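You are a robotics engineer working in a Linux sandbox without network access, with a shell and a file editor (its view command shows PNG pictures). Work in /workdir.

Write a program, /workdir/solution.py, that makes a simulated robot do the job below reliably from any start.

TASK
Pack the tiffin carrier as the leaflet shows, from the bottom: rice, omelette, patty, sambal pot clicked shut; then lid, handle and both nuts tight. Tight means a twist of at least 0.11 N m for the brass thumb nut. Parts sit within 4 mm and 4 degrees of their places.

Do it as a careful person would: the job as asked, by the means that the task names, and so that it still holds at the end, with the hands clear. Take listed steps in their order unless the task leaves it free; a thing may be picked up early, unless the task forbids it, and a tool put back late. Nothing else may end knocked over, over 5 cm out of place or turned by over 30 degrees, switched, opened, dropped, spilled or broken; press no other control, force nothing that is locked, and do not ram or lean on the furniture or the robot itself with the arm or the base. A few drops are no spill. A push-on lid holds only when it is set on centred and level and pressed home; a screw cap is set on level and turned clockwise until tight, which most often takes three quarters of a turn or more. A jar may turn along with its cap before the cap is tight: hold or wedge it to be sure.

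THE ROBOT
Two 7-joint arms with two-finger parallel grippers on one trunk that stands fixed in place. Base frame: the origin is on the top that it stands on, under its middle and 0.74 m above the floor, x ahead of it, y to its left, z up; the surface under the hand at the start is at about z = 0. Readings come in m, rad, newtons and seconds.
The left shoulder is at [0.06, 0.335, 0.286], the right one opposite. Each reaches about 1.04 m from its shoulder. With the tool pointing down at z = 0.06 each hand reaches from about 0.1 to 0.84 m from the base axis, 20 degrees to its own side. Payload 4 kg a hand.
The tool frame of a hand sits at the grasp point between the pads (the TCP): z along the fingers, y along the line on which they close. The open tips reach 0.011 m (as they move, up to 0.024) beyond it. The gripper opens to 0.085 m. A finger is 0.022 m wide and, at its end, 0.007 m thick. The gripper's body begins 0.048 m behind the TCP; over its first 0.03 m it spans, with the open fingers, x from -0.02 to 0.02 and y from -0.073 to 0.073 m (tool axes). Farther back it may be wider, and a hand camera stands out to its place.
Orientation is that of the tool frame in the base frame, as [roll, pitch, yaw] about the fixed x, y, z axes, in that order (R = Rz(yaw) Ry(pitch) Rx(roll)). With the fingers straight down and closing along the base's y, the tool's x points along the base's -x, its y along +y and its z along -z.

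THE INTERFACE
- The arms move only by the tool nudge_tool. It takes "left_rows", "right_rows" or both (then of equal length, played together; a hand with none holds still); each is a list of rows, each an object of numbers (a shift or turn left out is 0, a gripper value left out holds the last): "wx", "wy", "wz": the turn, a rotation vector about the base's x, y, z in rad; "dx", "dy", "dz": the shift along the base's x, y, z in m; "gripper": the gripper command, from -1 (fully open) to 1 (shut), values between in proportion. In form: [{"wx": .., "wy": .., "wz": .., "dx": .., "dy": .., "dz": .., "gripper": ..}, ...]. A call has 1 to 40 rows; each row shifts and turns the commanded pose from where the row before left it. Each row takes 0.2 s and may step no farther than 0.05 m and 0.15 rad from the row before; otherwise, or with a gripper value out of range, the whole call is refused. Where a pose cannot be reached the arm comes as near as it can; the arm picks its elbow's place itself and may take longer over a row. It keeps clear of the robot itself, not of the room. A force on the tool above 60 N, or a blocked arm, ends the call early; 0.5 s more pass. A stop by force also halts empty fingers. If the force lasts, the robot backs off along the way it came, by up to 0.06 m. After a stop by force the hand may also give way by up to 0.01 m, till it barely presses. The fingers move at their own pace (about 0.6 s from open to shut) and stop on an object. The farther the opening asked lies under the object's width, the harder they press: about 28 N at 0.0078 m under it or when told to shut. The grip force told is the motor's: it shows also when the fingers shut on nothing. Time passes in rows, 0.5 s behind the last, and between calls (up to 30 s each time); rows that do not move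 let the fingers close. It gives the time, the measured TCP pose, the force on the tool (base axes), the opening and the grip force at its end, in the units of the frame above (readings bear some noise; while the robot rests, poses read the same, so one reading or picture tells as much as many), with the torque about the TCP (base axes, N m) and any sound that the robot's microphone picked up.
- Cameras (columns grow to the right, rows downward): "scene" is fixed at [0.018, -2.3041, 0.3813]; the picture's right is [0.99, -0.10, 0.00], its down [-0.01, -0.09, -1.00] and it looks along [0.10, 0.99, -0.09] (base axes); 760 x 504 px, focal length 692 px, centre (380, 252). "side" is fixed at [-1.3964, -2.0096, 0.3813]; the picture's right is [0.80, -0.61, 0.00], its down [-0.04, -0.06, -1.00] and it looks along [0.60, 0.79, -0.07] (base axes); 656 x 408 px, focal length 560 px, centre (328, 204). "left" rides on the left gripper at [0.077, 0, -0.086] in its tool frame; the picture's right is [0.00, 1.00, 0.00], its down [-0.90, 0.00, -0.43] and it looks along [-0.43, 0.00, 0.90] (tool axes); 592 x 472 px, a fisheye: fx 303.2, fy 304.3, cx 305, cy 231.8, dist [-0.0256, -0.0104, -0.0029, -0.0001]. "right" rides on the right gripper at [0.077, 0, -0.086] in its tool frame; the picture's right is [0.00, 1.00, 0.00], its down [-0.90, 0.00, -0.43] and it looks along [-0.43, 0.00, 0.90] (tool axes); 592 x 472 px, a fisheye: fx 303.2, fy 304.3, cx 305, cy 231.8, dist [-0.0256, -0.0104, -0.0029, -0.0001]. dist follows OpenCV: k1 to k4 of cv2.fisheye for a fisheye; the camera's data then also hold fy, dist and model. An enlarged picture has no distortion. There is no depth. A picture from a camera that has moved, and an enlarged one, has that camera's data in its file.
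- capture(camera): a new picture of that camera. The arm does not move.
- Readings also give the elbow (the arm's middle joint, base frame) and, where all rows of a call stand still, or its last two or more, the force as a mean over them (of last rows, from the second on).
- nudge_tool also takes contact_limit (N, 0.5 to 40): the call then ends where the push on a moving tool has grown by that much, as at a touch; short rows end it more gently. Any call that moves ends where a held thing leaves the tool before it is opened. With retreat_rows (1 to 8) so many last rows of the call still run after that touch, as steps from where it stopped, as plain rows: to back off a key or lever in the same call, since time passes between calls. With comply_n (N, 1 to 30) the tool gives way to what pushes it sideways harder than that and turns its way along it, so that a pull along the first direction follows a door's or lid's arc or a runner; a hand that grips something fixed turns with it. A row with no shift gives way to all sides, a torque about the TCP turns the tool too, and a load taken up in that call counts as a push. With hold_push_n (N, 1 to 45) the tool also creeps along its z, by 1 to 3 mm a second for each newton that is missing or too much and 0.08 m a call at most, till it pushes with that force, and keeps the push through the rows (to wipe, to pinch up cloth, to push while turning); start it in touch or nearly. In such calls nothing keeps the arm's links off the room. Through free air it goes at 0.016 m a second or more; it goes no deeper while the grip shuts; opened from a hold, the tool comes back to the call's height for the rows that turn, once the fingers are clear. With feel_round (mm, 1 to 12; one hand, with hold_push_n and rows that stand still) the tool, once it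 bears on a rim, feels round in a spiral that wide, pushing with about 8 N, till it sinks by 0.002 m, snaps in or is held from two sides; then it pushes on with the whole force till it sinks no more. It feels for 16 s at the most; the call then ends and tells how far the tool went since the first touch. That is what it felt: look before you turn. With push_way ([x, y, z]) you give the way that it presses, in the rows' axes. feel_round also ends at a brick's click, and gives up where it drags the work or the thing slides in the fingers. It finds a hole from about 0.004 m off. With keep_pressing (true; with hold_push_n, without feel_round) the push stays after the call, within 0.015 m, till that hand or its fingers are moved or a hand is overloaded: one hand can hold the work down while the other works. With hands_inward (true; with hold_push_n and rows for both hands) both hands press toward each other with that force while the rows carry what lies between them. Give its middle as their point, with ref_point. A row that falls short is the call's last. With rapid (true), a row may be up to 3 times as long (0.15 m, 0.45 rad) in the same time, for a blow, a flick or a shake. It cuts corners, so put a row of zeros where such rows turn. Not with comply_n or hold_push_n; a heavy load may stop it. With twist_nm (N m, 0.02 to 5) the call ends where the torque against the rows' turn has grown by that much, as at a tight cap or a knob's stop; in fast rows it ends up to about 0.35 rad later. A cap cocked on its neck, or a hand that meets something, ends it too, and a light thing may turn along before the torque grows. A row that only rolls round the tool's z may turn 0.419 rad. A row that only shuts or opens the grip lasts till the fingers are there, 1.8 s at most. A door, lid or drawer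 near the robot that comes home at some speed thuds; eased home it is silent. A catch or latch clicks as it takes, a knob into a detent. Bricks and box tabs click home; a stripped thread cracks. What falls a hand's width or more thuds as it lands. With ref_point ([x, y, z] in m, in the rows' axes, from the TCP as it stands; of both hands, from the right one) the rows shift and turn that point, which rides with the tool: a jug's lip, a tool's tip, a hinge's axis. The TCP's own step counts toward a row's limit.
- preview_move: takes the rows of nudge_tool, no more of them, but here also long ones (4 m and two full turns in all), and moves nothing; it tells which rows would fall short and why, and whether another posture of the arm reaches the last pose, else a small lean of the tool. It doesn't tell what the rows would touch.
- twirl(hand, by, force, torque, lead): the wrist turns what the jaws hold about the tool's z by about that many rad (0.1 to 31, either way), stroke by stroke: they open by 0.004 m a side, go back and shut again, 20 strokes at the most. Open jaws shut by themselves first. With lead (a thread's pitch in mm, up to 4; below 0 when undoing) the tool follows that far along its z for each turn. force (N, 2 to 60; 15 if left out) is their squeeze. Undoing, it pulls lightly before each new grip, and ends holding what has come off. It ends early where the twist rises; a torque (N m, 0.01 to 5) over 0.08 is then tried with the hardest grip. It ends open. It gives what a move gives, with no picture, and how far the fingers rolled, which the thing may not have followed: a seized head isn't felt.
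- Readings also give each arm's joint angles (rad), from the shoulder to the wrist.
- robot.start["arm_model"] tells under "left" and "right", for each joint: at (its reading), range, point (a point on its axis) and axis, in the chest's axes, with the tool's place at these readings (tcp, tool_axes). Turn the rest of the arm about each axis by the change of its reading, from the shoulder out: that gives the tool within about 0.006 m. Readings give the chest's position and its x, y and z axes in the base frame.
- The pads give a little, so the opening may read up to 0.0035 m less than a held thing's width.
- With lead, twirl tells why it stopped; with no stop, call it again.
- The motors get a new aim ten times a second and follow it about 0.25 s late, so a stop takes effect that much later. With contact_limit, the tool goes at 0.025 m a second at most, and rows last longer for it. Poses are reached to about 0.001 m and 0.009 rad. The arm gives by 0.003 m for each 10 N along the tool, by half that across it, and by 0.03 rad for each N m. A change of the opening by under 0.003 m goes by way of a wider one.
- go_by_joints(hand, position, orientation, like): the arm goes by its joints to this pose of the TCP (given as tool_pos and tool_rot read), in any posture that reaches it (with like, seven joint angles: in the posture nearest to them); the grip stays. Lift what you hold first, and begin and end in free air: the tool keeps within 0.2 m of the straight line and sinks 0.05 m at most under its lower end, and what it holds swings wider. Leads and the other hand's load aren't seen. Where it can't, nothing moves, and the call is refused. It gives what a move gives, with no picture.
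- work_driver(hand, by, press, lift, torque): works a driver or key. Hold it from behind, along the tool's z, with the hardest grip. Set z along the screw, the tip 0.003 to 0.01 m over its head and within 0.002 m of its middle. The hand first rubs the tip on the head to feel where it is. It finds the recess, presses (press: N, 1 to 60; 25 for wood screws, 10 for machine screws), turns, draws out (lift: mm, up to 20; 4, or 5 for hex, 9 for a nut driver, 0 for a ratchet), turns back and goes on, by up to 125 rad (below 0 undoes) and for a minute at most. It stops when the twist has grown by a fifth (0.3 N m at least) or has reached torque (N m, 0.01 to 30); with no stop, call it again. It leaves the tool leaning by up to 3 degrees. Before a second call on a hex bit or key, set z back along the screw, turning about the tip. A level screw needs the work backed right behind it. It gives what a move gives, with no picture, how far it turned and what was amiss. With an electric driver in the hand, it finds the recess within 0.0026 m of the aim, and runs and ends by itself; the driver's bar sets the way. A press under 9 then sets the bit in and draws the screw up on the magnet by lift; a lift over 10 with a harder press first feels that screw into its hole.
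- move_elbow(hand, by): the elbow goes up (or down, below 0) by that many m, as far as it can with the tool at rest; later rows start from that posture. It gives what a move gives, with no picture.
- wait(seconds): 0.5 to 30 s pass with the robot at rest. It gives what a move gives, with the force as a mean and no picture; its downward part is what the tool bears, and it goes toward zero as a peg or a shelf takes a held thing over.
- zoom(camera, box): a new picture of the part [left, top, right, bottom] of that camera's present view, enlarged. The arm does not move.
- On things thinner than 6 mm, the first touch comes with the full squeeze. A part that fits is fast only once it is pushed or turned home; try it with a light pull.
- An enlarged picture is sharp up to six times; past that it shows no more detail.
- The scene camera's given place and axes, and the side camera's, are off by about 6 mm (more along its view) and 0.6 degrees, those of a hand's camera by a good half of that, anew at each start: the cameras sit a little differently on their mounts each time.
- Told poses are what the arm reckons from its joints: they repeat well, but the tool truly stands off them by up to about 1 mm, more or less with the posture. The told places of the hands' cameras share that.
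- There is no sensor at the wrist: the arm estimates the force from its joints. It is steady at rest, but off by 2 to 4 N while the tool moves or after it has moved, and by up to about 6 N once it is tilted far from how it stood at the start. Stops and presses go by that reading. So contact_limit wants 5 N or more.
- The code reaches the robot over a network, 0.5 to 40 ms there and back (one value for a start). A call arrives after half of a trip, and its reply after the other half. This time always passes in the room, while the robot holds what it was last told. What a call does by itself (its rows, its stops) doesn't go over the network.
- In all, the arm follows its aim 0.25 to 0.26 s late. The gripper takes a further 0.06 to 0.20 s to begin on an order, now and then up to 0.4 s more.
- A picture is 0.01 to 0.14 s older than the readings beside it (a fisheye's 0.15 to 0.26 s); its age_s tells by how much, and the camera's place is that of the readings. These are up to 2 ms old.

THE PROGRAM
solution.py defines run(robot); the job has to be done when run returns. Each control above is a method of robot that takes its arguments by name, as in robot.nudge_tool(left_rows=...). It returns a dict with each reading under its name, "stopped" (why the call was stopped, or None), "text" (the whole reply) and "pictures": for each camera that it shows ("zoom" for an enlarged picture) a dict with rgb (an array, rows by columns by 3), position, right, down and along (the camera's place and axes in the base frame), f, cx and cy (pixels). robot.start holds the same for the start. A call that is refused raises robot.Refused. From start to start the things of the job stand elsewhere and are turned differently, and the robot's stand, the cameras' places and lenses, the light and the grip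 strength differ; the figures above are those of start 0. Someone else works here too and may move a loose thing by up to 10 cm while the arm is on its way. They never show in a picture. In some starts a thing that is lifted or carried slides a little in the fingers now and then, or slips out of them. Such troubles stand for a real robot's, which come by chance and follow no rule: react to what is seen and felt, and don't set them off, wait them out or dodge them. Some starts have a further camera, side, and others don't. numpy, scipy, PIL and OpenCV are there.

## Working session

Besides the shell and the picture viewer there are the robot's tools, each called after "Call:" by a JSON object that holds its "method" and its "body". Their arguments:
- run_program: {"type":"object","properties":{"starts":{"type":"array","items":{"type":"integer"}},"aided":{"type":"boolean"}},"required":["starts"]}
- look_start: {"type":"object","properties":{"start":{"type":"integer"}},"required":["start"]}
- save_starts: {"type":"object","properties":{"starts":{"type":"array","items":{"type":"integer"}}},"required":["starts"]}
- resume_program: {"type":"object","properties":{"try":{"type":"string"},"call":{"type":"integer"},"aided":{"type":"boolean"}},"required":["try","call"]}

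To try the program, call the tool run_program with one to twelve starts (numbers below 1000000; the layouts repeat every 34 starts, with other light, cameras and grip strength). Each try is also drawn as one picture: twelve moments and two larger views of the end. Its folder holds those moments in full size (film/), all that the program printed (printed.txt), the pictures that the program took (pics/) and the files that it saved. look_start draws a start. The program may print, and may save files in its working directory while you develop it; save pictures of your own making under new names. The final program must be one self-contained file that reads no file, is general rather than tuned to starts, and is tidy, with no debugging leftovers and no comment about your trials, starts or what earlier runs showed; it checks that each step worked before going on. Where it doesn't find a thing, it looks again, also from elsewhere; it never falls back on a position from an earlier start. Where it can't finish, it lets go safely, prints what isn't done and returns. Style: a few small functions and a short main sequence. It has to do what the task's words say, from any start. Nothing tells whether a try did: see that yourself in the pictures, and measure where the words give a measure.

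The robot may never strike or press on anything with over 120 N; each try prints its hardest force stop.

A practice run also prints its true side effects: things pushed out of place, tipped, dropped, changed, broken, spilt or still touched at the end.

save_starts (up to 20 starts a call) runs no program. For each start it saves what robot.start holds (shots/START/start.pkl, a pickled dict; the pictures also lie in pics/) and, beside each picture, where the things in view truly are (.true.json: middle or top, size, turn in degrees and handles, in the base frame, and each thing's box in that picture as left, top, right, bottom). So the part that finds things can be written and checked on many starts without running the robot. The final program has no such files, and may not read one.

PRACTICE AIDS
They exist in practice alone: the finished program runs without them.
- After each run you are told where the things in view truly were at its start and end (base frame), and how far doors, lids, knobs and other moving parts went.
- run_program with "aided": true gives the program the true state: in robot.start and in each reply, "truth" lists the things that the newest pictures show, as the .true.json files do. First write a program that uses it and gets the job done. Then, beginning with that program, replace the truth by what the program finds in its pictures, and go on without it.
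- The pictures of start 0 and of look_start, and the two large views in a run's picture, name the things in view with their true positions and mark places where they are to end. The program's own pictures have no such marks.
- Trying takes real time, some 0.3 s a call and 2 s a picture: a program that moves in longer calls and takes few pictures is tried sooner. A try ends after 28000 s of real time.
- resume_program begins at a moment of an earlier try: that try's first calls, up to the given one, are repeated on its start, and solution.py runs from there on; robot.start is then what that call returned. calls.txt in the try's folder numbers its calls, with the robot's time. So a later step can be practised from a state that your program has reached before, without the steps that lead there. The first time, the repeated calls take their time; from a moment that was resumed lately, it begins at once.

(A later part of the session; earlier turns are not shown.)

```bash
cd /workdir && cat src/00* src/10* src/20* src/30* 2>/dev/null
```

```text
from dataclasses import dataclass, replace
from functools import cached_property
from typing import Callable

import cv2
import numpy as np
from scipy.ndimage import gaussian_filter1d
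from scipy.optimize import linear_sum_assignment
from scipy.spatial import KDTree
from scipy.spatial.transform import Rotation

MM = 0.001
UP = np.array([0.0, 0.0, 1.0])
HANDS = ("left", "right")


class Trouble(Exception):
    """A step did not work out."""


class Refusal(Trouble):
    """The robot turned a call down and did not move."""


# ---------------------------------------------------------------- poses (4 x 4)

def unit(v):
    return v / (np.linalg.norm(v, axis=-1, keepdims=True) + 1e-12)


def pose(position=(0, 0, 0), rotation=None):
    out = np.eye(4)
    out[:3, 3] = position
    if rotation is not None:
        out[:3, :3] = rotation
    return out


def shift(x=0.0, y=0.0, z=0.0):
    return pose((x, y, z))


def turn(x=0.0, y=0.0, z=0.0):
    return pose(rotation=Rotation.from_rotvec((x, y, z)).as_matrix())


def inverse(frame):
    return pose(-frame[:3, 3] @ frame[:3, :3], frame[:3, :3].T)


def apply(frame, points):
    return np.asarray(points) @ frame[:3, :3].T + frame[:3, 3]


def heading(frame):
    return np.arctan2(frame[1, 0], frame[0, 0])


def lean(frame):
    return np.arccos(min(1.0, abs(frame[2, 2])))


def upright(frame):
    return pose(frame[:3, 3]) @ turn(z=heading(frame))


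def gap(a, b):
    """Level distance between two poses."""
    return np.linalg.norm(a[:2, 3] - b[:2, 3])


def difference(goal, start):
    """Shift and rotation vector from one pose to another, in base axes."""
    spin = Rotation.from_matrix(goal[:3, :3] @ start[:3, :3].T).as_rotvec()
    return np.r_[goal[:3, 3] - start[:3, 3], spin]


FINGERS_DOWN = turn(y=np.pi)


# ---------------------------------------------------------------- the hand's shape

OPEN = 0.0852


def tip_reach(width):
    """How far the fingertips stand beyond the TCP at this opening."""
    return np.sqrt(0.0575 ** 2 - (width / 2 - 0.0057) ** 2) - 0.0329


def hand_boxes(width):
    """Fingers, links, body, camera and wrist as boxes (low, high corner) in the tool frame."""
    half, tip = width / 2 / MM, tip_reach(width) / MM
    span = max(half + 32, 64)
    finger = [(11, half + 7, tip), (8, half + 12.5, tip - 9), (14, half + 20, tip - 39), (20, span, tip - 44)]
    boxes = [[(-x, half, tip - 75), (x, y, z)] for x, y, z in finger]
    boxes += [[(-x, -y, tip - 75), (x, -half, z)] for x, y, z in finger]
    boxes += [[(-20, -span, -100), (20, span, -46)],
              [(-36, -36, -310), (36, 36, -72)],
              [(30, -13, -135), (98, 13, -86)],
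              [(30, -46, -175), (78, 46, -136)]]
    return np.array(boxes) * MM


# ---------------------------------------------------------------- pictures and edge fitting

def to_pixels(lens, camera, points):
    """Pixel coordinates of base-frame points, for a fisheye or an enlarged picture."""
    x, y, z = np.moveaxis(apply(inverse(camera), points), -1, 0)
    if "dist" in lens:
        radius = np.hypot(x, y) + 1e-9
        angle = np.arctan2(radius, z)
        scale = angle * np.polyval([*lens["dist"][::-1], 1], angle ** 2) / radius
    else:
        scale = 1 / np.maximum(z, 1e-3)
    return np.stack([lens["cx"] + lens["f"] * x * scale,
                     lens["cy"] + lens.get("fy", lens["f"]) * y * scale], -1)


@dataclass
class View:
    """A picture of a hand's camera, with the boxes (tool frame) that block its sight."""
    picture: dict
    camera: np.ndarray
    tool: np.ndarray
    screens: np.ndarray

    @property
    def eye(self):
        return self.camera[:3, 3]

    @cached_property
    def tones(self):
        return np.log(self.picture["rgb"].astype(np.float32) + 12)

    def colours(self, points):
        """Logarithms of the colours at these points."""
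        pixels = (to_pixels(self.picture, self.camera, points) - 0.5).astype(np.float32)
        found = cv2.remap(self.tones, pixels.reshape(len(points), -1, 2), None, cv2.INTER_LINEAR,
                          borderMode=cv2.BORDER_REPLICATE)
        return found.reshape(*pixels.shape[:-1], 3)

    def shows(self, points):
        """Which points are inside the picture and not hidden by the hand."""
        pixels = to_pixels(self.picture, self.camera, points)
        size = np.array(self.picture["rgb"].shape[1::-1])
        seen = np.all((pixels > 3) & (pixels < size - 3), axis=-1)
        if "dist" in self.picture:
            seen &= unit(points - self.eye) @ self.camera[:3, 2] > 0.56
        eye = apply(inverse(self.tool), self.eye)
        ray = apply(inverse(self.tool), points[seen]) - eye + 1e-9
        clear = np.ones(len(ray), bool)
        for low, high in self.screens:
            near, far = (low - 0.7 * MM - eye) / ray, (high + 0.7 * MM - eye) / ray
            enter, leave = np.minimum(near, far).max(-1), np.maximum(near, far).min(-1)
            clear &= (enter > leave) | (enter > 1) | (leave < 0)
        seen[seen] = clear
        return seen

    def smoothed(self, point, size):
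        """The view without the detail under this size at a point."""
        pixels = int(size * self.picture["f"] / np.linalg.norm(point - self.eye)) | 1
        return replace(self, picture=dict(self.picture, rgb=cv2.medianBlur(self.picture["rgb"], pixels)))


# An outline is a function of the eye's place that returns rows of visible edge points:
# x, y, z, the edge's direction, and how far the surface bulges out to its right. All in mm.

def line(start, end, count, bulge=0.0):
    points = np.linspace(start, end, count)
    return np.c_[points, np.tile(unit(points[-1] - points[0]), (count, 1)), np.full(count, bulge)]


def circle(radius, z, count, x=0.0, bulge=0.0):
    angle = np.arange(count) * 2 * np.pi / count
    cos, sin, zero = np.cos(angle), np.sin(angle), np.zeros(count)
    return np.c_[x + radius * cos, radius * sin, z + zero, -sin, cos, zero, bulge + zero]


def tube(edges):
    """Both sides of a wire that runs along these edge points."""
    return np.vstack([edges, edges * (1, 1, 1, -1, -1, -1, 1)])


def facing(eye, edges, slope):
    """Whether a face at a circle, its normal this many degrees above level, is turned to the eye."""
    outward = np.cross(edges[:, 3:6], UP)
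    normal = outward * np.cos(np.radians(slope)) + UP * np.sin(np.radians(slope))
    return np.sum(normal * (eye - edges[:, :3]), axis=1) > 0


def corner(eye, edges, low, high):
    """The part of a circle that shows as an edge, between faces of these two slopes."""
    below, above = facing(eye, edges, low), facing(eye, edges, high)
    edges[below & ~above, 3:6] *= -1
    return edges[(below ^ above) | (below & above & (edges[:, 6] == 0))]


def flanks(eye, radius, bottom, top, count, x=0.0):
    """The two outline lines of an upright cylinder."""
    distance = np.hypot(eye[0] - x, eye[1])
    if distance < 1.2 * radius:
        return np.zeros((0, 7))
    toward, half = np.arctan2(eye[1], eye[0] - x), np.arccos(radius / distance)
    rows = []
    for angle, ends in ((toward + half, (bottom, top)), (toward - half, (top, bottom))):
        foot = (x + radius * np.cos(angle), radius * np.sin(angle))
        rows.append(line((*foot, ends[0]), (*foot, ends[1]), count))
    return np.vstack(rows)


def drum(eye, radius, bottom, top, rounding=0.0):
    """The edges of a short cylinder."""
    upper = circle(radius - rounding, top - rounding, 48, bulge=rounding)
    lower = circle(radius - rounding, bottom + rounding, 48, bulge=rounding)
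    return np.vstack([corner(eye, upper, 0, 90), corner(eye, lower, -90, 0),
                      flanks(eye, radius, bottom + rounding + 1, top - rounding - 1, 3)])


def not_behind(eye, edges, radius, bottom, top):
    """Drops edge points that an upright cylinder round the origin hides."""
    along = edges[:, None, :3] + np.linspace(0.005, 0.7, 60)[:, None] * (eye - edges[:, None, :3])
    inside = (np.hypot(along[..., 0], along[..., 1]) < radius) & (along[..., 2] > bottom) & (along[..., 2] < top)
    return edges[~inside.any(axis=1)]


def edge_points(view, outline, place):
    """The visible points of an outline in the base frame, with their directions and normals."""
    edges = outline(apply(inverse(place), view.eye) / MM)
    points, along = apply(place, edges[:, :3] * MM), edges[:, 3:6] @ place[:3, :3].T
    normal = unit(np.cross(points - view.eye, along))
    points = points + edges[:, 6:] * MM * normal
    seen = view.shows(points)
    return points[seen], along[seen], normal[seen]


def edge_offsets(view, outline, place, reach):
    """Outline points, their normals, and the offset and strength of the nearest edge in the picture."""
    points, along, normal = edge_points(view, outline, place)
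    if not len(points):
        return np.zeros((0, 8))
    pixel = np.linalg.norm(points - view.eye, axis=1).mean() / view.picture["f"]
    step = max(reach / 12, pixel / 2)
    offsets = np.arange(-28, 29) * step
    grid = (points[:, None, None] + offsets[:, None, None] * normal[:, None, None]
            + np.array([-3, 0, 3])[:, None] * step * along[:, None, None])
    profile = view.colours(grid).mean(axis=2)
    slope = np.linalg.norm(gaussian_filter1d(profile, 1.6, axis=1, order=1, mode="nearest"), axis=2) * 4
    left, mid, right = slope[:, :-2], slope[:, 1:-1], slope[:, 2:]
    merit = np.sqrt(mid) * np.exp(-0.5 * (offsets[1:-1] / reach) ** 2) * ((mid >= left) & (mid > right))
    best = np.arange(len(points)), merit.argmax(axis=1)
    vertex = 0.5 * (left - right)[best] / np.minimum((left - 2 * mid + right)[best], -1e-9)
    offset = offsets[1:-1][best[1]] + step * np.clip(vertex, -1, 1)
    return np.c_[points, normal, offset, mid[best] ** 2 / (mid[best] ** 2 + 0.07 ** 2)]


def fit(views, outline, guess, slack, reaches):
    """Moves an outline onto the edges in the views; returns its pose and the share of it that is borne out.

    slack is how far the guess may be off (mm and degrees, own axes); reaches are the search widths in mm.
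    """
    place, slack = guess, np.array(slack) * np.repeat([MM, np.pi / 180], 3) + 1e-7
    for reach in np.array(reaches) * MM:
        found = np.vstack([edge_offsets(view, outline, place, reach) for view in views])
        if len(found) < 8:
            return guess, 0.0
        points, normal = apply(inverse(place), found[:, :3]), found[:, 3:6] @ place[:3, :3]
        offset, strength = found[:, 6], found[:, 7]
        jacobian, step = np.c_[normal, np.cross(points, normal)], np.zeros(6)
        prior = difference(inverse(place) @ guess, np.eye(4))
        for spread in np.array([1.0, 0.7, 0.5, 0.35, 0.25]) * reach:
            weight = strength / (1 + ((offset - jacobian @ step) / spread) ** 2) ** 2 / reach ** 2
            step = np.linalg.solve(jacobian.T * weight @ jacobian + np.diag(slack ** -2.0),
                                   jacobian.T * weight @ offset + prior / slack ** 2)
        place = place @ shift(*step[:3]) @ turn(*step[3:])
    return place, np.mean(strength * np.exp(-((offset - jacobian @ step) / (0.6 * reach)) ** 2))


def lattice(spans, step):
    """Shifts (m) that fill a box of these half sizes (mm)."""
    axes = [np.arange(-(span // size), span // size + 1) * size for span, size in zip(spans, np.broadcast_to(step, 3))]
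    return np.stack(np.meshgrid(*axes), axis=-1).reshape(-1, 3) * MM


def slide(views, outline, guess, shifts, blur):
    """For each shift of a guess, how well the outline then runs along edges rather than over texture."""
    match = [np.zeros((len(shifts), 1))]
    for view in views:
        points, along, normal = edge_points(view, outline, guess)
        if len(points):
            moved = points + shifts[:, None]
            across, lengthwise = (np.sum((view.colours(moved + step) - view.colours(moved - step)) ** 2, axis=2)
                                  for step in (blur * normal, blur * along))
            match.append(across / (across + 3 * lengthwise + 0.12 ** 2))
    return np.hstack(match).mean(axis=1)


def best(results):
    return max(results, key=lambda result: result[1])


def search(views, outline, guesses, shifts, slack, reaches, tries=4):
    """Slides each guess about, then fits the most promising distinct places."""
    reach = reaches[0] * MM
    match = np.array([slide(views, outline, guess, shifts, 0.6 * reach) for guess in guesses])
    results = []
    for _ in range(tries):
        which, where = np.unravel_index(match.argmax(), match.shape)
        results.append(fit(views, outline, pose(shifts[where]) @ guesses[which], slack, reaches))
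        match[which, np.linalg.norm(shifts - shifts[where], axis=1) < 3 * reach] = 0
    return best(results)


def pad_outline(eye):
    """The edges of both open finger pads in the tool frame."""
    rows = []
    for side in (1, -1):
        face, back, outer = side * 42.45, side * 44.03, side * 49.07
        rows += [line((10.9, back, -24), (10.9, back, 4), 10), line((10.9, outer, -24), (10.9, outer, -4), 10),
                 line((-10.9, face, -24), (-10.9, face, 4), 10), line((-7, face, 11.3), (7, face, 11.3), 6),
                 line((-9, face, -25.92), (9, face, -25.92), 6)]
        rows += [line((10.9, back + side, z), (10.9, outer - side, z), 6) for z in (-25.92, 8.04)]
    return np.vstack(rows)
```

```bash
cd /workdir && cat src/40* src/50* src/60*
```

```text
# ---------------------------------------------------------------- one arm

UPPER_ARM, FOREARM, WRIST, LONGEST = 0.4208, 0.3143, 0.31, 0.71
GRAIN = np.repeat([MM, np.radians(0.5)], 3)


def camera_pose(picture):
    axes = np.stack([picture["right"], picture["down"], picture["along"]], axis=1)
    return pose(picture["position"], Rotation.from_matrix(axes).as_matrix())


class Arm:
    def __init__(self, robot, hand):
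        self.robot, self.hand, self.readings, self.sounds = robot, hand, robot.start, ""
        self.side = 1 if hand == "left" else -1
        model = robot.start["arm_model"][hand]
        self.shoulder = np.add(robot.start["chest position"], model["point"][1])
        self.limits = np.array(model["range"]) + (0.08, -0.08)
        self.lens = robot.start["pictures"][hand]
        self.mount = inverse(self.tool) @ camera_pose(self.lens)

    def reading(self, name):
        return self.readings[f"{self.hand}_{name}"]

    @property
    def tool(self):
        return pose(self.reading("tool_pos"), Rotation.from_euler("xyz", self.reading("tool_rot")).as_matrix())

    @property
    def width(self):
        return self.reading("width")

    def act(self, control, may_stop=False, **arguments):
        """Runs a control that gives readings; returns why it was stopped, where that may happen."""
        try:
            self.readings = getattr(self.robot, control)(**arguments)
        except self.robot.Refused as refusal:
            raise Refusal(f"{control} was refused: {refusal}") from refusal
        self.sounds += str(self.readings.get("heard", ""))
        if self.readings["stopped"] and not may_stop:
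            raise Trouble(self.readings["stopped"])
        return self.readings["stopped"]

    def wrist(self, tool):
        """The way from the shoulder to the wrist."""
        return apply(tool, (0, 0, -WRIST)) - self.shoulder

    def posture(self, goal):
        """Joint angles for a tool pose with the elbow straight up, or None if there are none."""
        wrist = self.wrist(goal)
        span, bearing = np.linalg.norm(wrist), np.arctan2(wrist[1], wrist[0])
        if not 0.26 < span < LONGEST:
            return None
        bend = np.arccos((span ** 2 - UPPER_ARM ** 2 - FOREARM ** 2) / (2 * UPPER_ARM * FOREARM))
        lift = np.arccos(wrist[2] / span) - np.arcsin(FOREARM * np.sin(bend) / span)
        rest = (inverse(turn(z=bearing) @ turn(y=lift + bend)) @ goal @ turn(z=np.pi))[:3, :3]
        swivel, pitch, roll = Rotation.from_matrix(rest).as_euler("ZYZ")
        joints = np.array([-self.side * bearing, lift, 0, bend, self.side * swivel, pitch, self.side * roll])
        return joints if np.all((joints > self.limits[:, 0]) & (joints < self.limits[:, 1])) else None

    def swing(self, goal):
        """Goes by the joints, with the arm drawn in half way through a wide swing; for free air only."""
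        joints = self.posture(goal)
        if joints is None:
            raise Trouble(f"the {self.hand} arm does not reach there")
        bearings = [np.arctan2(*self.wrist(tool)[1::-1]) for tool in (self.tool, goal)]
        if np.ptp(bearings) > 0.7:
            roll = self.side * (joints[6] + self.reading("joint angles")[6]) / 2
            middle = pose((*self.shoulder[:2], goal[2, 3])) @ turn(z=np.mean(bearings)) @ shift(0.42)
            self.swing(middle @ turn(z=np.pi - roll) @ FINGERS_DOWN)
        try:
            self.act("go_by_joints", hand=self.hand, position=goal[:3, 3].tolist(), like=joints.tolist(),
                     orientation=Rotation.from_matrix(goal[:3, :3]).as_euler("xyz").tolist())
        except Refusal:
            self.move(goal)

    def nudge(self, step, count=1, width=None, rest=0, **options):
        row = dict(zip(("dx", "dy", "dz", "wx", "wy", "wz"), (np.asarray(step) / count).tolist()))
        if width is not None:
            row["gripper"] = float(np.clip(1 - 2 * width / OPEN, -1, 1))
        return self.act("nudge_tool", **{f"{self.hand}_rows": [row] * count + [{"dx": 0.0}] * rest}, **options)

    def move(self, goal, pace=0.03, **options):
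        """Goes in a straight line, by pace metres a row."""
        for _ in range(2):
            step = difference(goal, self.tool)
            rows = max(np.linalg.norm(step[:3]) / pace, np.linalg.norm(step[3:]) / 0.1)
            if np.all(abs(step) < GRAIN) or self.nudge(step, int(min(np.ceil(rows), 38)), **options):
                return
            if np.all(abs(difference(goal, self.tool)) < 6 * GRAIN):
                return
        raise Trouble(f"the {self.hand} arm fell short")

    def feel(self, goal, pace=0.005):
        """Goes slowly toward a pose until something is in the way."""
        self.move(goal, pace, contact_limit=9, may_stop=True)

    def settle(self, goal):
        """Takes out what is left of the distance to a pose, in the arm's smallest steps."""
        for _ in range(3):
            left = difference(goal, self.tool) / GRAIN
            steps = np.fix(left + 0.4 * np.sign(left))
            if not steps.any():
                return
            self.nudge(steps * GRAIN, 1 + int(np.abs(steps).max() // 10), rest=1)

    def set_grip(self, width):
        self.nudge(np.zeros(6), width=width, rest=2, may_stop=True)
        for _ in range(2):
            if abs(self.width - width) > 0.0015 and self.reading("grip_force") < 1:
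                self.nudge(np.zeros(6), width=width, rest=2, may_stop=True)

    def view(self, picture):
        return View(picture, self.tool @ self.mount, self.tool, hand_boxes(self.width)[:10])

    def look(self, point=None, radius=None):
        """A view of the hand's camera: all of it, or enlarged round a ball of this radius."""
        self.act("wait", seconds=0.5)
        camera = self.tool @ self.mount
        half = np.inf if point is None else self.lens["f"] * radius / np.linalg.norm(point - camera[:3, 3])
        if half > 150:
            return self.view(self.robot.capture(camera=self.hand)["pictures"][self.hand])
        half, size = max(half, 30), np.array(self.lens["rgb"].shape[1::-1])
        middle = np.clip(to_pixels(self.lens, camera, point), half + 1, size - half - 1)
        box = np.r_[middle - half, middle + half].astype(int).tolist()
        return self.view(self.robot.zoom(camera=self.hand, box=box)["pictures"]["zoom"])

    def calibrate(self):
        """Finds the camera's true place on the hand from the open finger pads."""
        views = [replace(self.look(apply(self.tool, (0, side * 0.046, -0.006)), 0.03), screens=()) for side in (1, -1)]
        shifts = lattice((11, 11, 16), (1, 1, 2)) @ views[0].camera[:3, :3].T
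        place, score = search(views, pad_outline, [self.tool], shifts, (6, 6, 6, 1.5, 1.5, 1.5),
                              (1.2, 1, 0.8, 0.6, 0.5, 0.4, 0.3, 0.3), tries=8)
        if score < 0.5:
            raise Trouble(f"the {self.hand} camera does not show its fingers")
        self.mount = inverse(place) @ self.tool @ self.mount


# ---------------------------------------------------------------- the parts (mm; origin: middle of the foot)

ROD_X, ROD_TOP = 66.0, 222.0


def tin_outline(eye):
    rows = [tube(circle(53.6, 44.9, 60, bulge=1.22))]
    for x in (ROD_X, -ROD_X):
        top, hole_top, hole_foot = circle(9, 37.9, 24, x), circle(4.55, 37.9, 24, x), circle(4.55, 33.8, 24, x)
        ear = np.vstack([top[~facing(eye, top, -10) & (abs(top[:, 0]) > 61)],
                         hole_top[facing(eye, hole_top, -20)], hole_foot[~facing(eye, hole_foot, 20)]])
        rows.append(not_behind(eye, ear, 55, 0, 46))
    return np.vstack(rows)


def lid_outline(eye):
    outer, inner, foot = circle(26.9, 23, 36), circle(24.2, 23, 36), circle(26.9, 11.7, 36)
    return np.vstack([not_behind(eye, tube(circle(54.5, 6.1, 60, bulge=1.1)), 27, 10, 23),
                      outer[~facing(eye, outer, 0)], inner[facing(eye, inner, 0)], foot[facing(eye, foot, 0)]])


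def rice_outline(eye):
    profile = np.array([(27, 0.5), (28.7, 3), (28.6, 11), (27, 20), (25.1, 25), (21.5, 28), (8, 30.5)])
    slopes = np.r_[-90, np.degrees(np.arctan2(-np.diff(profile[:, 0]), np.diff(profile[:, 1]))), 90]
    return np.vstack([corner(eye, circle(radius, z, 60, bulge=0.01), below, above)
                      for (radius, z), below, above in zip(profile, slopes, slopes[1:])])


def pot_outline(eye):
    return np.vstack([not_behind(eye, drum(eye, 24, 0, 17), 20.5, 17, 24), circle(20.5, 23.8, 36),
                      circle(17.4, 23.8, 36)])


def nut_outline(eye):
    rows = [drum(eye, 12.7, 4.5, 16), not_behind(eye, drum(eye, 7.5, 0, 4.5), 12.7, 4.5, 16)]
    return np.vstack(rows + [circle(3.7, 16, 16)] * int(eye[2] > 40))


def handle_outline(eye):
    rows = [tube(line((-20, 0, 46.7), (20, 0, 46.7), 6, bulge=2.5))]
    for side in (1, -1):
        rows += [line((-72, side * 12, 14), (72, side * 12, 14), 20), circle(4, 14, 20, side * ROD_X),
                 line((side * 80, -10, 14), (side * 80, 10, 14), 6)]
    return np.vstack(rows)


def tip_outline(eye):
    """The threaded end of a rod, with the origin at its very top."""
    return np.vstack([circle(2, 0, 24), corner(eye, circle(2.95, -1.5, 24, bulge=0.01), 0, 45), flanks(eye, 3, -12, -2, 8)])


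def frame_outline(eye):
    rods = [flanks(eye, 2.7, 30, ROD_TOP, 16, x) for x in (ROD_X, -ROD_X)]
    lugs = [line((side * 60, y, 6), (side * 75, y, 6), 5) for side in (1, -1) for y in (10.5, -10.5)]
    return np.vstack([circle(56, 9, 48), *rods, *lugs])


def hue(centre, width, strength):
    """A test of how much colours (lightness, red over green, green over blue) are of a hue."""
    def likeness(colours):
        angle = np.degrees(np.arctan2(colours[..., 2], colours[..., 1]))
        vivid = np.clip(2 * np.hypot(colours[..., 1], colours[..., 2]) / strength - 1, 0, 1)
        return vivid * np.exp(-0.5 * ((angle - centre) / width) ** 2)
    return likeness


def white(colours):
    return 0.7 * colours[..., 0] - 0.42 * np.hypot(colours[..., 1], colours[..., 2])


def grey(colours):
    return np.clip(1.2 - 1.5 * np.hypot(colours[..., 1], colours[..., 2]), 0, 1)


def rings(*sizes, x=0.0):
    """Surface points on circles of (radius, height)."""
    return np.vstack([circle(radius, z, int(radius / 1.5) + 4, x)[:, :3] for radius, z in sizes]) * MM


def at_rods(*sizes):
    return np.vstack([rings(*sizes, x=x) for x in (ROD_X, -ROD_X)])


@dataclass(frozen=True, eq=False)
class Kind:
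    name: str
    radius: float
    height: float
    outline: Callable
    likeness: Callable
    cloud: np.ndarray
    span: float = 0.0       # width between the pads
    tips: float = 0.0       # height of the fingertips over the foot
    length: float = 0.0     # half the straight stretch of a long part
    holes: float = None     # height at which the rods enter it
    is_round: bool = True
    is_soft: bool = False


def food(name, radius, height, likeness, span):
    return Kind(name, radius, height, lambda eye: drum(eye, radius, 0, height, 3), likeness,
                rings((radius, 0), (radius, height)), span, 6, is_soft=True)


GREEN, YELLOW = hue(147, 35, 0.8), hue(82, 12, 1.9)
FRAME = Kind("frame", 56, ROD_TOP, frame_outline, grey,
             np.vstack([rings((56, 0), (56, 9)), at_rods(*[(3, z) for z in range(2, 223, 20)])]), is_round=False)
TIN = Kind("tin", 55, 46, tin_outline, GREEN,
           np.vstack([rings((50, 0), (55, 23), (55, 46), (51.5, 46)), at_rods((9, 38))]), 3.6, 20,
           holes=34, is_round=False)
LID = Kind("lid", 55.5, 23, lid_outline, GREEN, rings((54, 0), (55.5, 7), (27, 23)), 53.8, 14)
HANDLE = Kind("handle", 12, 49, handle_outline, hue(38, 12, 1.2),
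              np.vstack([lattice((80, 12, 0), 4) + UP * z for z in (0, 0.014)] + [lattice((30, 0, 0), 5) + UP * 0.049]),
              24, 3, length=68, holes=0, is_round=False)
RICE = replace(food("rice", 28.2, 31, white, 56.5), outline=rice_outline)
OMELETTE = food("omelette", 27.9, 16.7, YELLOW, 55.7)
PATTY = food("patty", 25.85, 20.7, hue(54, 10, 1.6), 51.7)
POT = Kind("sambal pot", 24, 24, pot_outline, hue(18, 14, 1.7), rings((24, 0), (24, 17), (20.5, 24)), 48, 6)
POT_LID = Kind("pot lid", 24, 11, lambda eye: drum(eye, 24, 0, 11, 0.8), white, rings((24, 0), (24, 11)), 48, 2.5)
NUT = Kind("nut", 12.7, 16, nut_outline, YELLOW, rings((7.5, 0), (12.7, 4.5), (12.7, 16)), 25.3, 4, holes=0)


@dataclass(eq=False)
class Part:
    kind: Kind
    place: np.ndarray

    @property
    def middle(self):
        return apply(self.place, UP * self.kind.height * MM / 2)

    @property
    def cloud(self):
        return apply(self.place, self.kind.cloud)

    @property
    def size(self):
        return np.linalg.norm(self.cloud - self.middle, axis=1).max()


# ---------------------------------------------------------------- the worktop seen from above

CELL, CHART_LEVEL = 0.0025, 0.02
GRID = np.stack(np.meshgrid(np.arange(-0.1, 0.8, CELL), np.arange(-1.0, 1.0, CELL), 0.0, indexing="ij"), -1)[:, :, 0]
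BOARD_TOP, BOARD_HALF, WORKTOP_HALF = 0.008, np.array([0.16, 0.45]), np.array([0.385, 0.635])
POSTS = [rings(*[(52, z) for z in range(0, 361, 30)]) + (x, y, 0) for x, y in ((0.06, 0.335), (0.06, -0.335), (0, 0))]
LEAFLET = np.linspace((-0.0965, 0, 0), (0.056, 0, 0.265), 25)[:, None] + lattice((0, 210, 0), 15)


def from_above(view, height):
    """The view redrawn on a level plane: log colours, and where they are seen."""
    points = GRID + UP * height
    return view.colours(points), view.shows(points)


def board_outline(eye):
    x, y = BOARD_HALF / MM
    return np.vstack([edge for side in (1, -1) for edge in (
        line((side * x, -y, 8), (side * x, y, 8), 60), line((-x, side * y, 8), (x, side * y, 8), 30))])


def leaflet_outline(eye):
    sides = [line((-96.5, y, 2), (55, y, 264), 20) for y in (-210, 210)]
    return np.vstack([line((-96.5, -210, 2), (-96.5, 210, 2), 40), *sides])


def find_board(views):
    """The beige board is warmer in colour than the worktop round it."""
    def band(margin):
        offsets = np.abs(np.mgrid[-70:71, -186:187].transpose(1, 2, 0)) * CELL
        return np.all(offsets < BOARD_HALF + margin, axis=-1).astype(np.float32)

    response = 0
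    for view in views:
        colours, seen = from_above(view, BOARD_TOP)
        warmth = colours[..., 0] - colours[..., 2]
        warmth = np.clip(warmth, *np.percentile(warmth[seen], (20, 70)))
        warmth = np.where(seen, (warmth - warmth[seen].mean()) / warmth[seen].std(), 0).astype(np.float32)
        response += cv2.filter2D(warmth, -1, 2 * band(0) - band(0.014) - band(-0.014), borderType=cv2.BORDER_CONSTANT)
    middle = pose(GRID.reshape(-1, 3)[response.argmax()])
    return best(fit(views, board_outline, middle @ turn(z=angle), (15, 15, 0, 0, 0, 3), (12, 8, 5, 4, 3))
                for angle in (-0.04, 0, 0.04))[0]


def find_leaflet(views, board):
    guesses = [board @ shift(0.29) @ turn(z=angle) for angle in (-0.04, 0, 0.04)]
    return search(views, leaflet_outline, guesses, lattice((20, 120, 0), 5), (10, 10, 0, 0, 0, 3), (6, 5, 4, 3))[0]


def chart(views, board, screens):
    """The views joined into one map of lightness and two tints, scaled by the worktop's and the board's colours."""
    local = np.abs(apply(inverse(board), GRID)[..., :2])
    on_board, on_worktop = np.all(local < BOARD_HALF, axis=-1), np.all(local < WORKTOP_HALF - 0.01, axis=-1)
    total = weights = 0
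    for view in views:
        colours, seen = from_above(view, CHART_LEVEL)
        seen = (seen & on_worktop).astype(np.uint8)
        for points in screens:
            stretch = (view.eye[2] - CHART_LEVEL) / np.maximum(view.eye[2] - points[:, 2:], 0.03)
            cells = (view.eye + (points - view.eye) * stretch - GRID[0, 0])[:, 1::-1] / CELL
            cv2.fillConvexPoly(seen, cv2.convexHull(cells.astype(np.int32)), 0)
        if min(seen[on_board].sum(), seen[~on_board].sum()) < 300:
            continue
        colours -= np.median(colours[(seen > 0) & ~on_board], axis=0)
        beige = np.median(colours[(seen > 0) & on_board], axis=0)
        steepness = view.eye[2] / np.linalg.norm(GRID - view.eye, axis=-1)
        weight = np.minimum(cv2.distanceTransform(seen, cv2.DIST_L2, 3) / 10, 1) ** 2 * steepness ** 20
        total += weight[..., None] * (colours - beige[1]) / max(beige[0] - beige[2], 0.1)
        weights += weight
    if np.isscalar(weights):
        return np.full(GRID.shape, np.nan)
    return total / np.where(weights > 0, weights, np.nan)[..., None] @ np.array([[0, 1, 0], [1, -1, 1], [0, 0, -1]])


def blobs(colours, kind):
    """For each cell of a chart, how much it is like the middle of such a part, and the part's heading."""
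    likeness = np.nan_to_num(kind.likeness(colours)).astype(np.float32)
    x, y = np.mgrid[-40:41, -40:41] * CELL / MM
    headings, sectors = (np.arange(12) * np.pi / 12, 2) if kind.length else ([0.0], 6)
    responses = []
    for angle in headings:
        along, across = x * np.cos(angle) + y * np.sin(angle), y * np.cos(angle) - x * np.sin(angle)
        outside = np.hypot(along - np.clip(along, -kind.length, kind.length), across) - kind.radius
        sector = np.arctan2(across, along) % (2 * np.pi) // (2 * np.pi / sectors)
        steps = []
        for index in range(sectors):
            inner, outer = ((sector == index) & (abs(outside - middle) < 5) for middle in (-7, 8))
            steps.append(cv2.filter2D(likeness, -1, inner / inner.sum() - outer / outer.sum()))
        responses.append(np.mean(steps, axis=0) / 2 + np.min(steps, axis=0) / 2)
    return np.max(responses, axis=0), np.take(headings, np.argmax(responses, axis=0))


class Scene:
    """What is known of the worktop and of the things on it."""

    def __init__(self, board):
        self.board, self.leaflet = board, None
        self.frame, self.loose, self.stack = None, [], []

    def ground(self, points, margin=0.0):
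        local = np.abs(apply(inverse(self.board), points)[..., :2])
        return BOARD_TOP * np.all(local < BOARD_HALF + margin, axis=-1)

    def berth(self, side):
        """Where the hand of this side waits while the other one works."""
        spot = apply(self.board, (0, side * 0.485, 0.38))
        return spot if side > 0 else np.minimum(spot, (1, -0.62, 1))

    def fixtures(self):
        return [apply(self.leaflet, LEAFLET.reshape(-1, 3)), *POSTS]

    def carrier(self):
        return np.vstack([self.frame.cloud] + [apply(self.frame.place, part.cloud) for part in self.stack])

    def lying(self, kind, middle, yaw, tilt=0.0, toward=UP):
        """The pose of a part that rests on the ground, tilted toward a level direction."""
        axis = tilt * np.cross(UP, toward)
        place = pose(middle) @ turn(*axis) @ turn(z=yaw) @ shift(z=-kind.height * MM / 2)
        points = apply(place, kind.cloud)
        return shift(z=np.max(self.ground(points, -MM) - points[:, 2])) @ place

    def resting(self, kind, middle, yaw, doubt=0.0):
        """The ways in which a part may rest here: flat, or tipped over the board's edge."""
        local = apply(inverse(self.board), middle)[:2]
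        beyond = np.abs(local) - BOARD_HALF
        outward = np.sign(local) * (np.maximum(beyond, 0) if beyond.max() > 0 else beyond == beyond.max())
        outward = self.board[:3, :2] @ unit(outward)
        overhang = np.linalg.norm(np.maximum(beyond, 0)) + min(beyond.max(), 0)
        foot = kind.cloud[kind.cloud[:, 2] == 0]
        extent = np.max(foot @ turn(z=yaw)[:3, :3].T @ outward)
        places = []
        for over in sorted({overhang - doubt, overhang, overhang + doubt}, key=lambda value: abs(value - overhang)):
            tilt = np.arctan2(BOARD_TOP, over + extent) if 0 < over < extent else 0.0
            places.append(self.lying(kind, middle + (over - overhang) * outward, yaw, tilt, outward))
        return places

    def postures(self, part):
        """The ways in which a part may lie near the place where it was seen."""
        kind, places = part.kind, [part.place]
        if gap(part.place, self.frame.place) > 0.07:
            places += self.resting(kind, part.middle, heading(part.place), 0.003)
        if kind is NUT and len(places) > 1:
            places += [self.lying(kind, part.middle, 0, tilt, turn(z=angle)[:3, 0])
                       for tilt in (0.4, 0.85, np.pi / 2) for angle in np.arange(18) * np.pi / 9]
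        return [place @ turn(z=angle) for place in places for angle in np.arange(-2, 3) * 0.035
                if angle == 0 or not kind.is_round]

    def rod_tips(self, seat):
        """The rod that a seat lies on, or else both."""
        rods = [seat[0, 3]] if abs(seat[0, 3]) > 0.05 else [ROD_X * MM, -ROD_X * MM]
        return apply(self.frame.place, [(x, 0, ROD_TOP * MM) for x in rods])

    def follow(self, expected, seen):
        """Moves the frame so that its rod tips come to where they were seen."""
        before, after = ((tips[-1] - tips[0])[:2] @ (1, 1j) for tips in (expected, seen))
        angle = np.angle(after / before) if len(seen) > 1 else 0.0
        self.frame.place = (shift(*np.mean(seen, axis=0)[:2]) @ turn(z=angle)
                            @ shift(*-np.mean(expected, axis=0)[:2]) @ self.frame.place)

    def recognise(self, kind, views, middle, yaw):
        """Fits a part's outline to wide views near a spot."""
        yaws = [yaw] if kind.is_round else yaw + (np.arange(-2, 3) if kind.length else np.arange(36)) * np.pi / 36
        guesses = [self.resting(kind, middle, angle)[0] for angle in yaws]
        views = sorted(views, key=lambda view: np.linalg.norm(view.eye - middle))[:2]
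        span = 8 + kind.radius / 5
        return search(views, kind.outline, guesses, lattice((span, span, 0), 2.5),
                      (6, 6, 1, 1, 1, 0 if kind.is_round else 4), (3, 2.5, 2.5), tries=3)

    def find_carrier(self, views):
        """Finds the packed frame again, by its rods and the uppermost wide part."""
        top = [part for part in self.stack if part.kind in (TIN, LID, HANDLE)][-1]
        level = top.place[2, 3] / MM

        def outline(eye):
            rods = [flanks(eye, 2.7, min(level + top.kind.height, ROD_TOP - 20), ROD_TOP, 16, x) for x in (ROD_X, -ROD_X)]
            return np.vstack([top.kind.outline(eye - UP * level) + (0, 0, level, 0, 0, 0, 0), *rods])

        views = sorted(views, key=lambda view: gap(view.camera, self.frame.place))[:2]
        if fit(views, outline, self.frame.place, (2, 2, 0, 0, 0, 1), (3, 2.5, 2))[1] > 0.4:
            return self.frame.place
        place, score = search(views, outline, [self.frame.place @ turn(z=0.07 * step) for step in range(-8, 9)],
                              lattice((110, 110, 0), 3), (6, 6, 0, 0, 0, 4), (3, 2.5, 2), tries=10)
        return place if score > 0.4 else self.frame.place

    def find(self, kinds, views):
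        """The parts of these kinds (the bigger ones first) that the views show."""
        screens = self.fixtures() + ([self.carrier()] if self.stack else [])
        colours = chart(views, self.board, screens)
        responses = {kind: blobs(colours, kind) for kind in set(kinds)}
        free, spots = np.ones(GRID.shape[:2], bool), []
        for kind in kinds + [kind for kind in kinds if kind.likeness is white]:
            response, headings = responses[kind]
            cell = np.unravel_index((response * free).argmax(), free.shape)
            if response[cell] > 0.2:
                spots.append(cell)
                local = apply(inverse(pose(GRID[cell]) @ turn(z=headings[cell])), GRID)
                along = np.maximum(abs(local[..., 0]) - kind.length * MM, 0)
                free &= np.hypot(along, local[..., 1]) > (kind.radius + 11) * MM
        fits = {(kind, cell): self.recognise(kind, views, GRID[cell], headings[cell])
                for kind, (response, headings) in responses.items() for cell in spots if response[cell] > 0.2}
        merits = np.array([[min(responses[kind][0][cell], 0.6) + fits[kind, cell][1] if (kind, cell) in fits else 0
                            for cell in spots] for kind in kinds])
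        return [Part(kinds[row], fits[kinds[row], spots[column]][0])
                for row, column in zip(*linear_sum_assignment(merits, maximize=True)) if merits[row, column] > 0.5]
```

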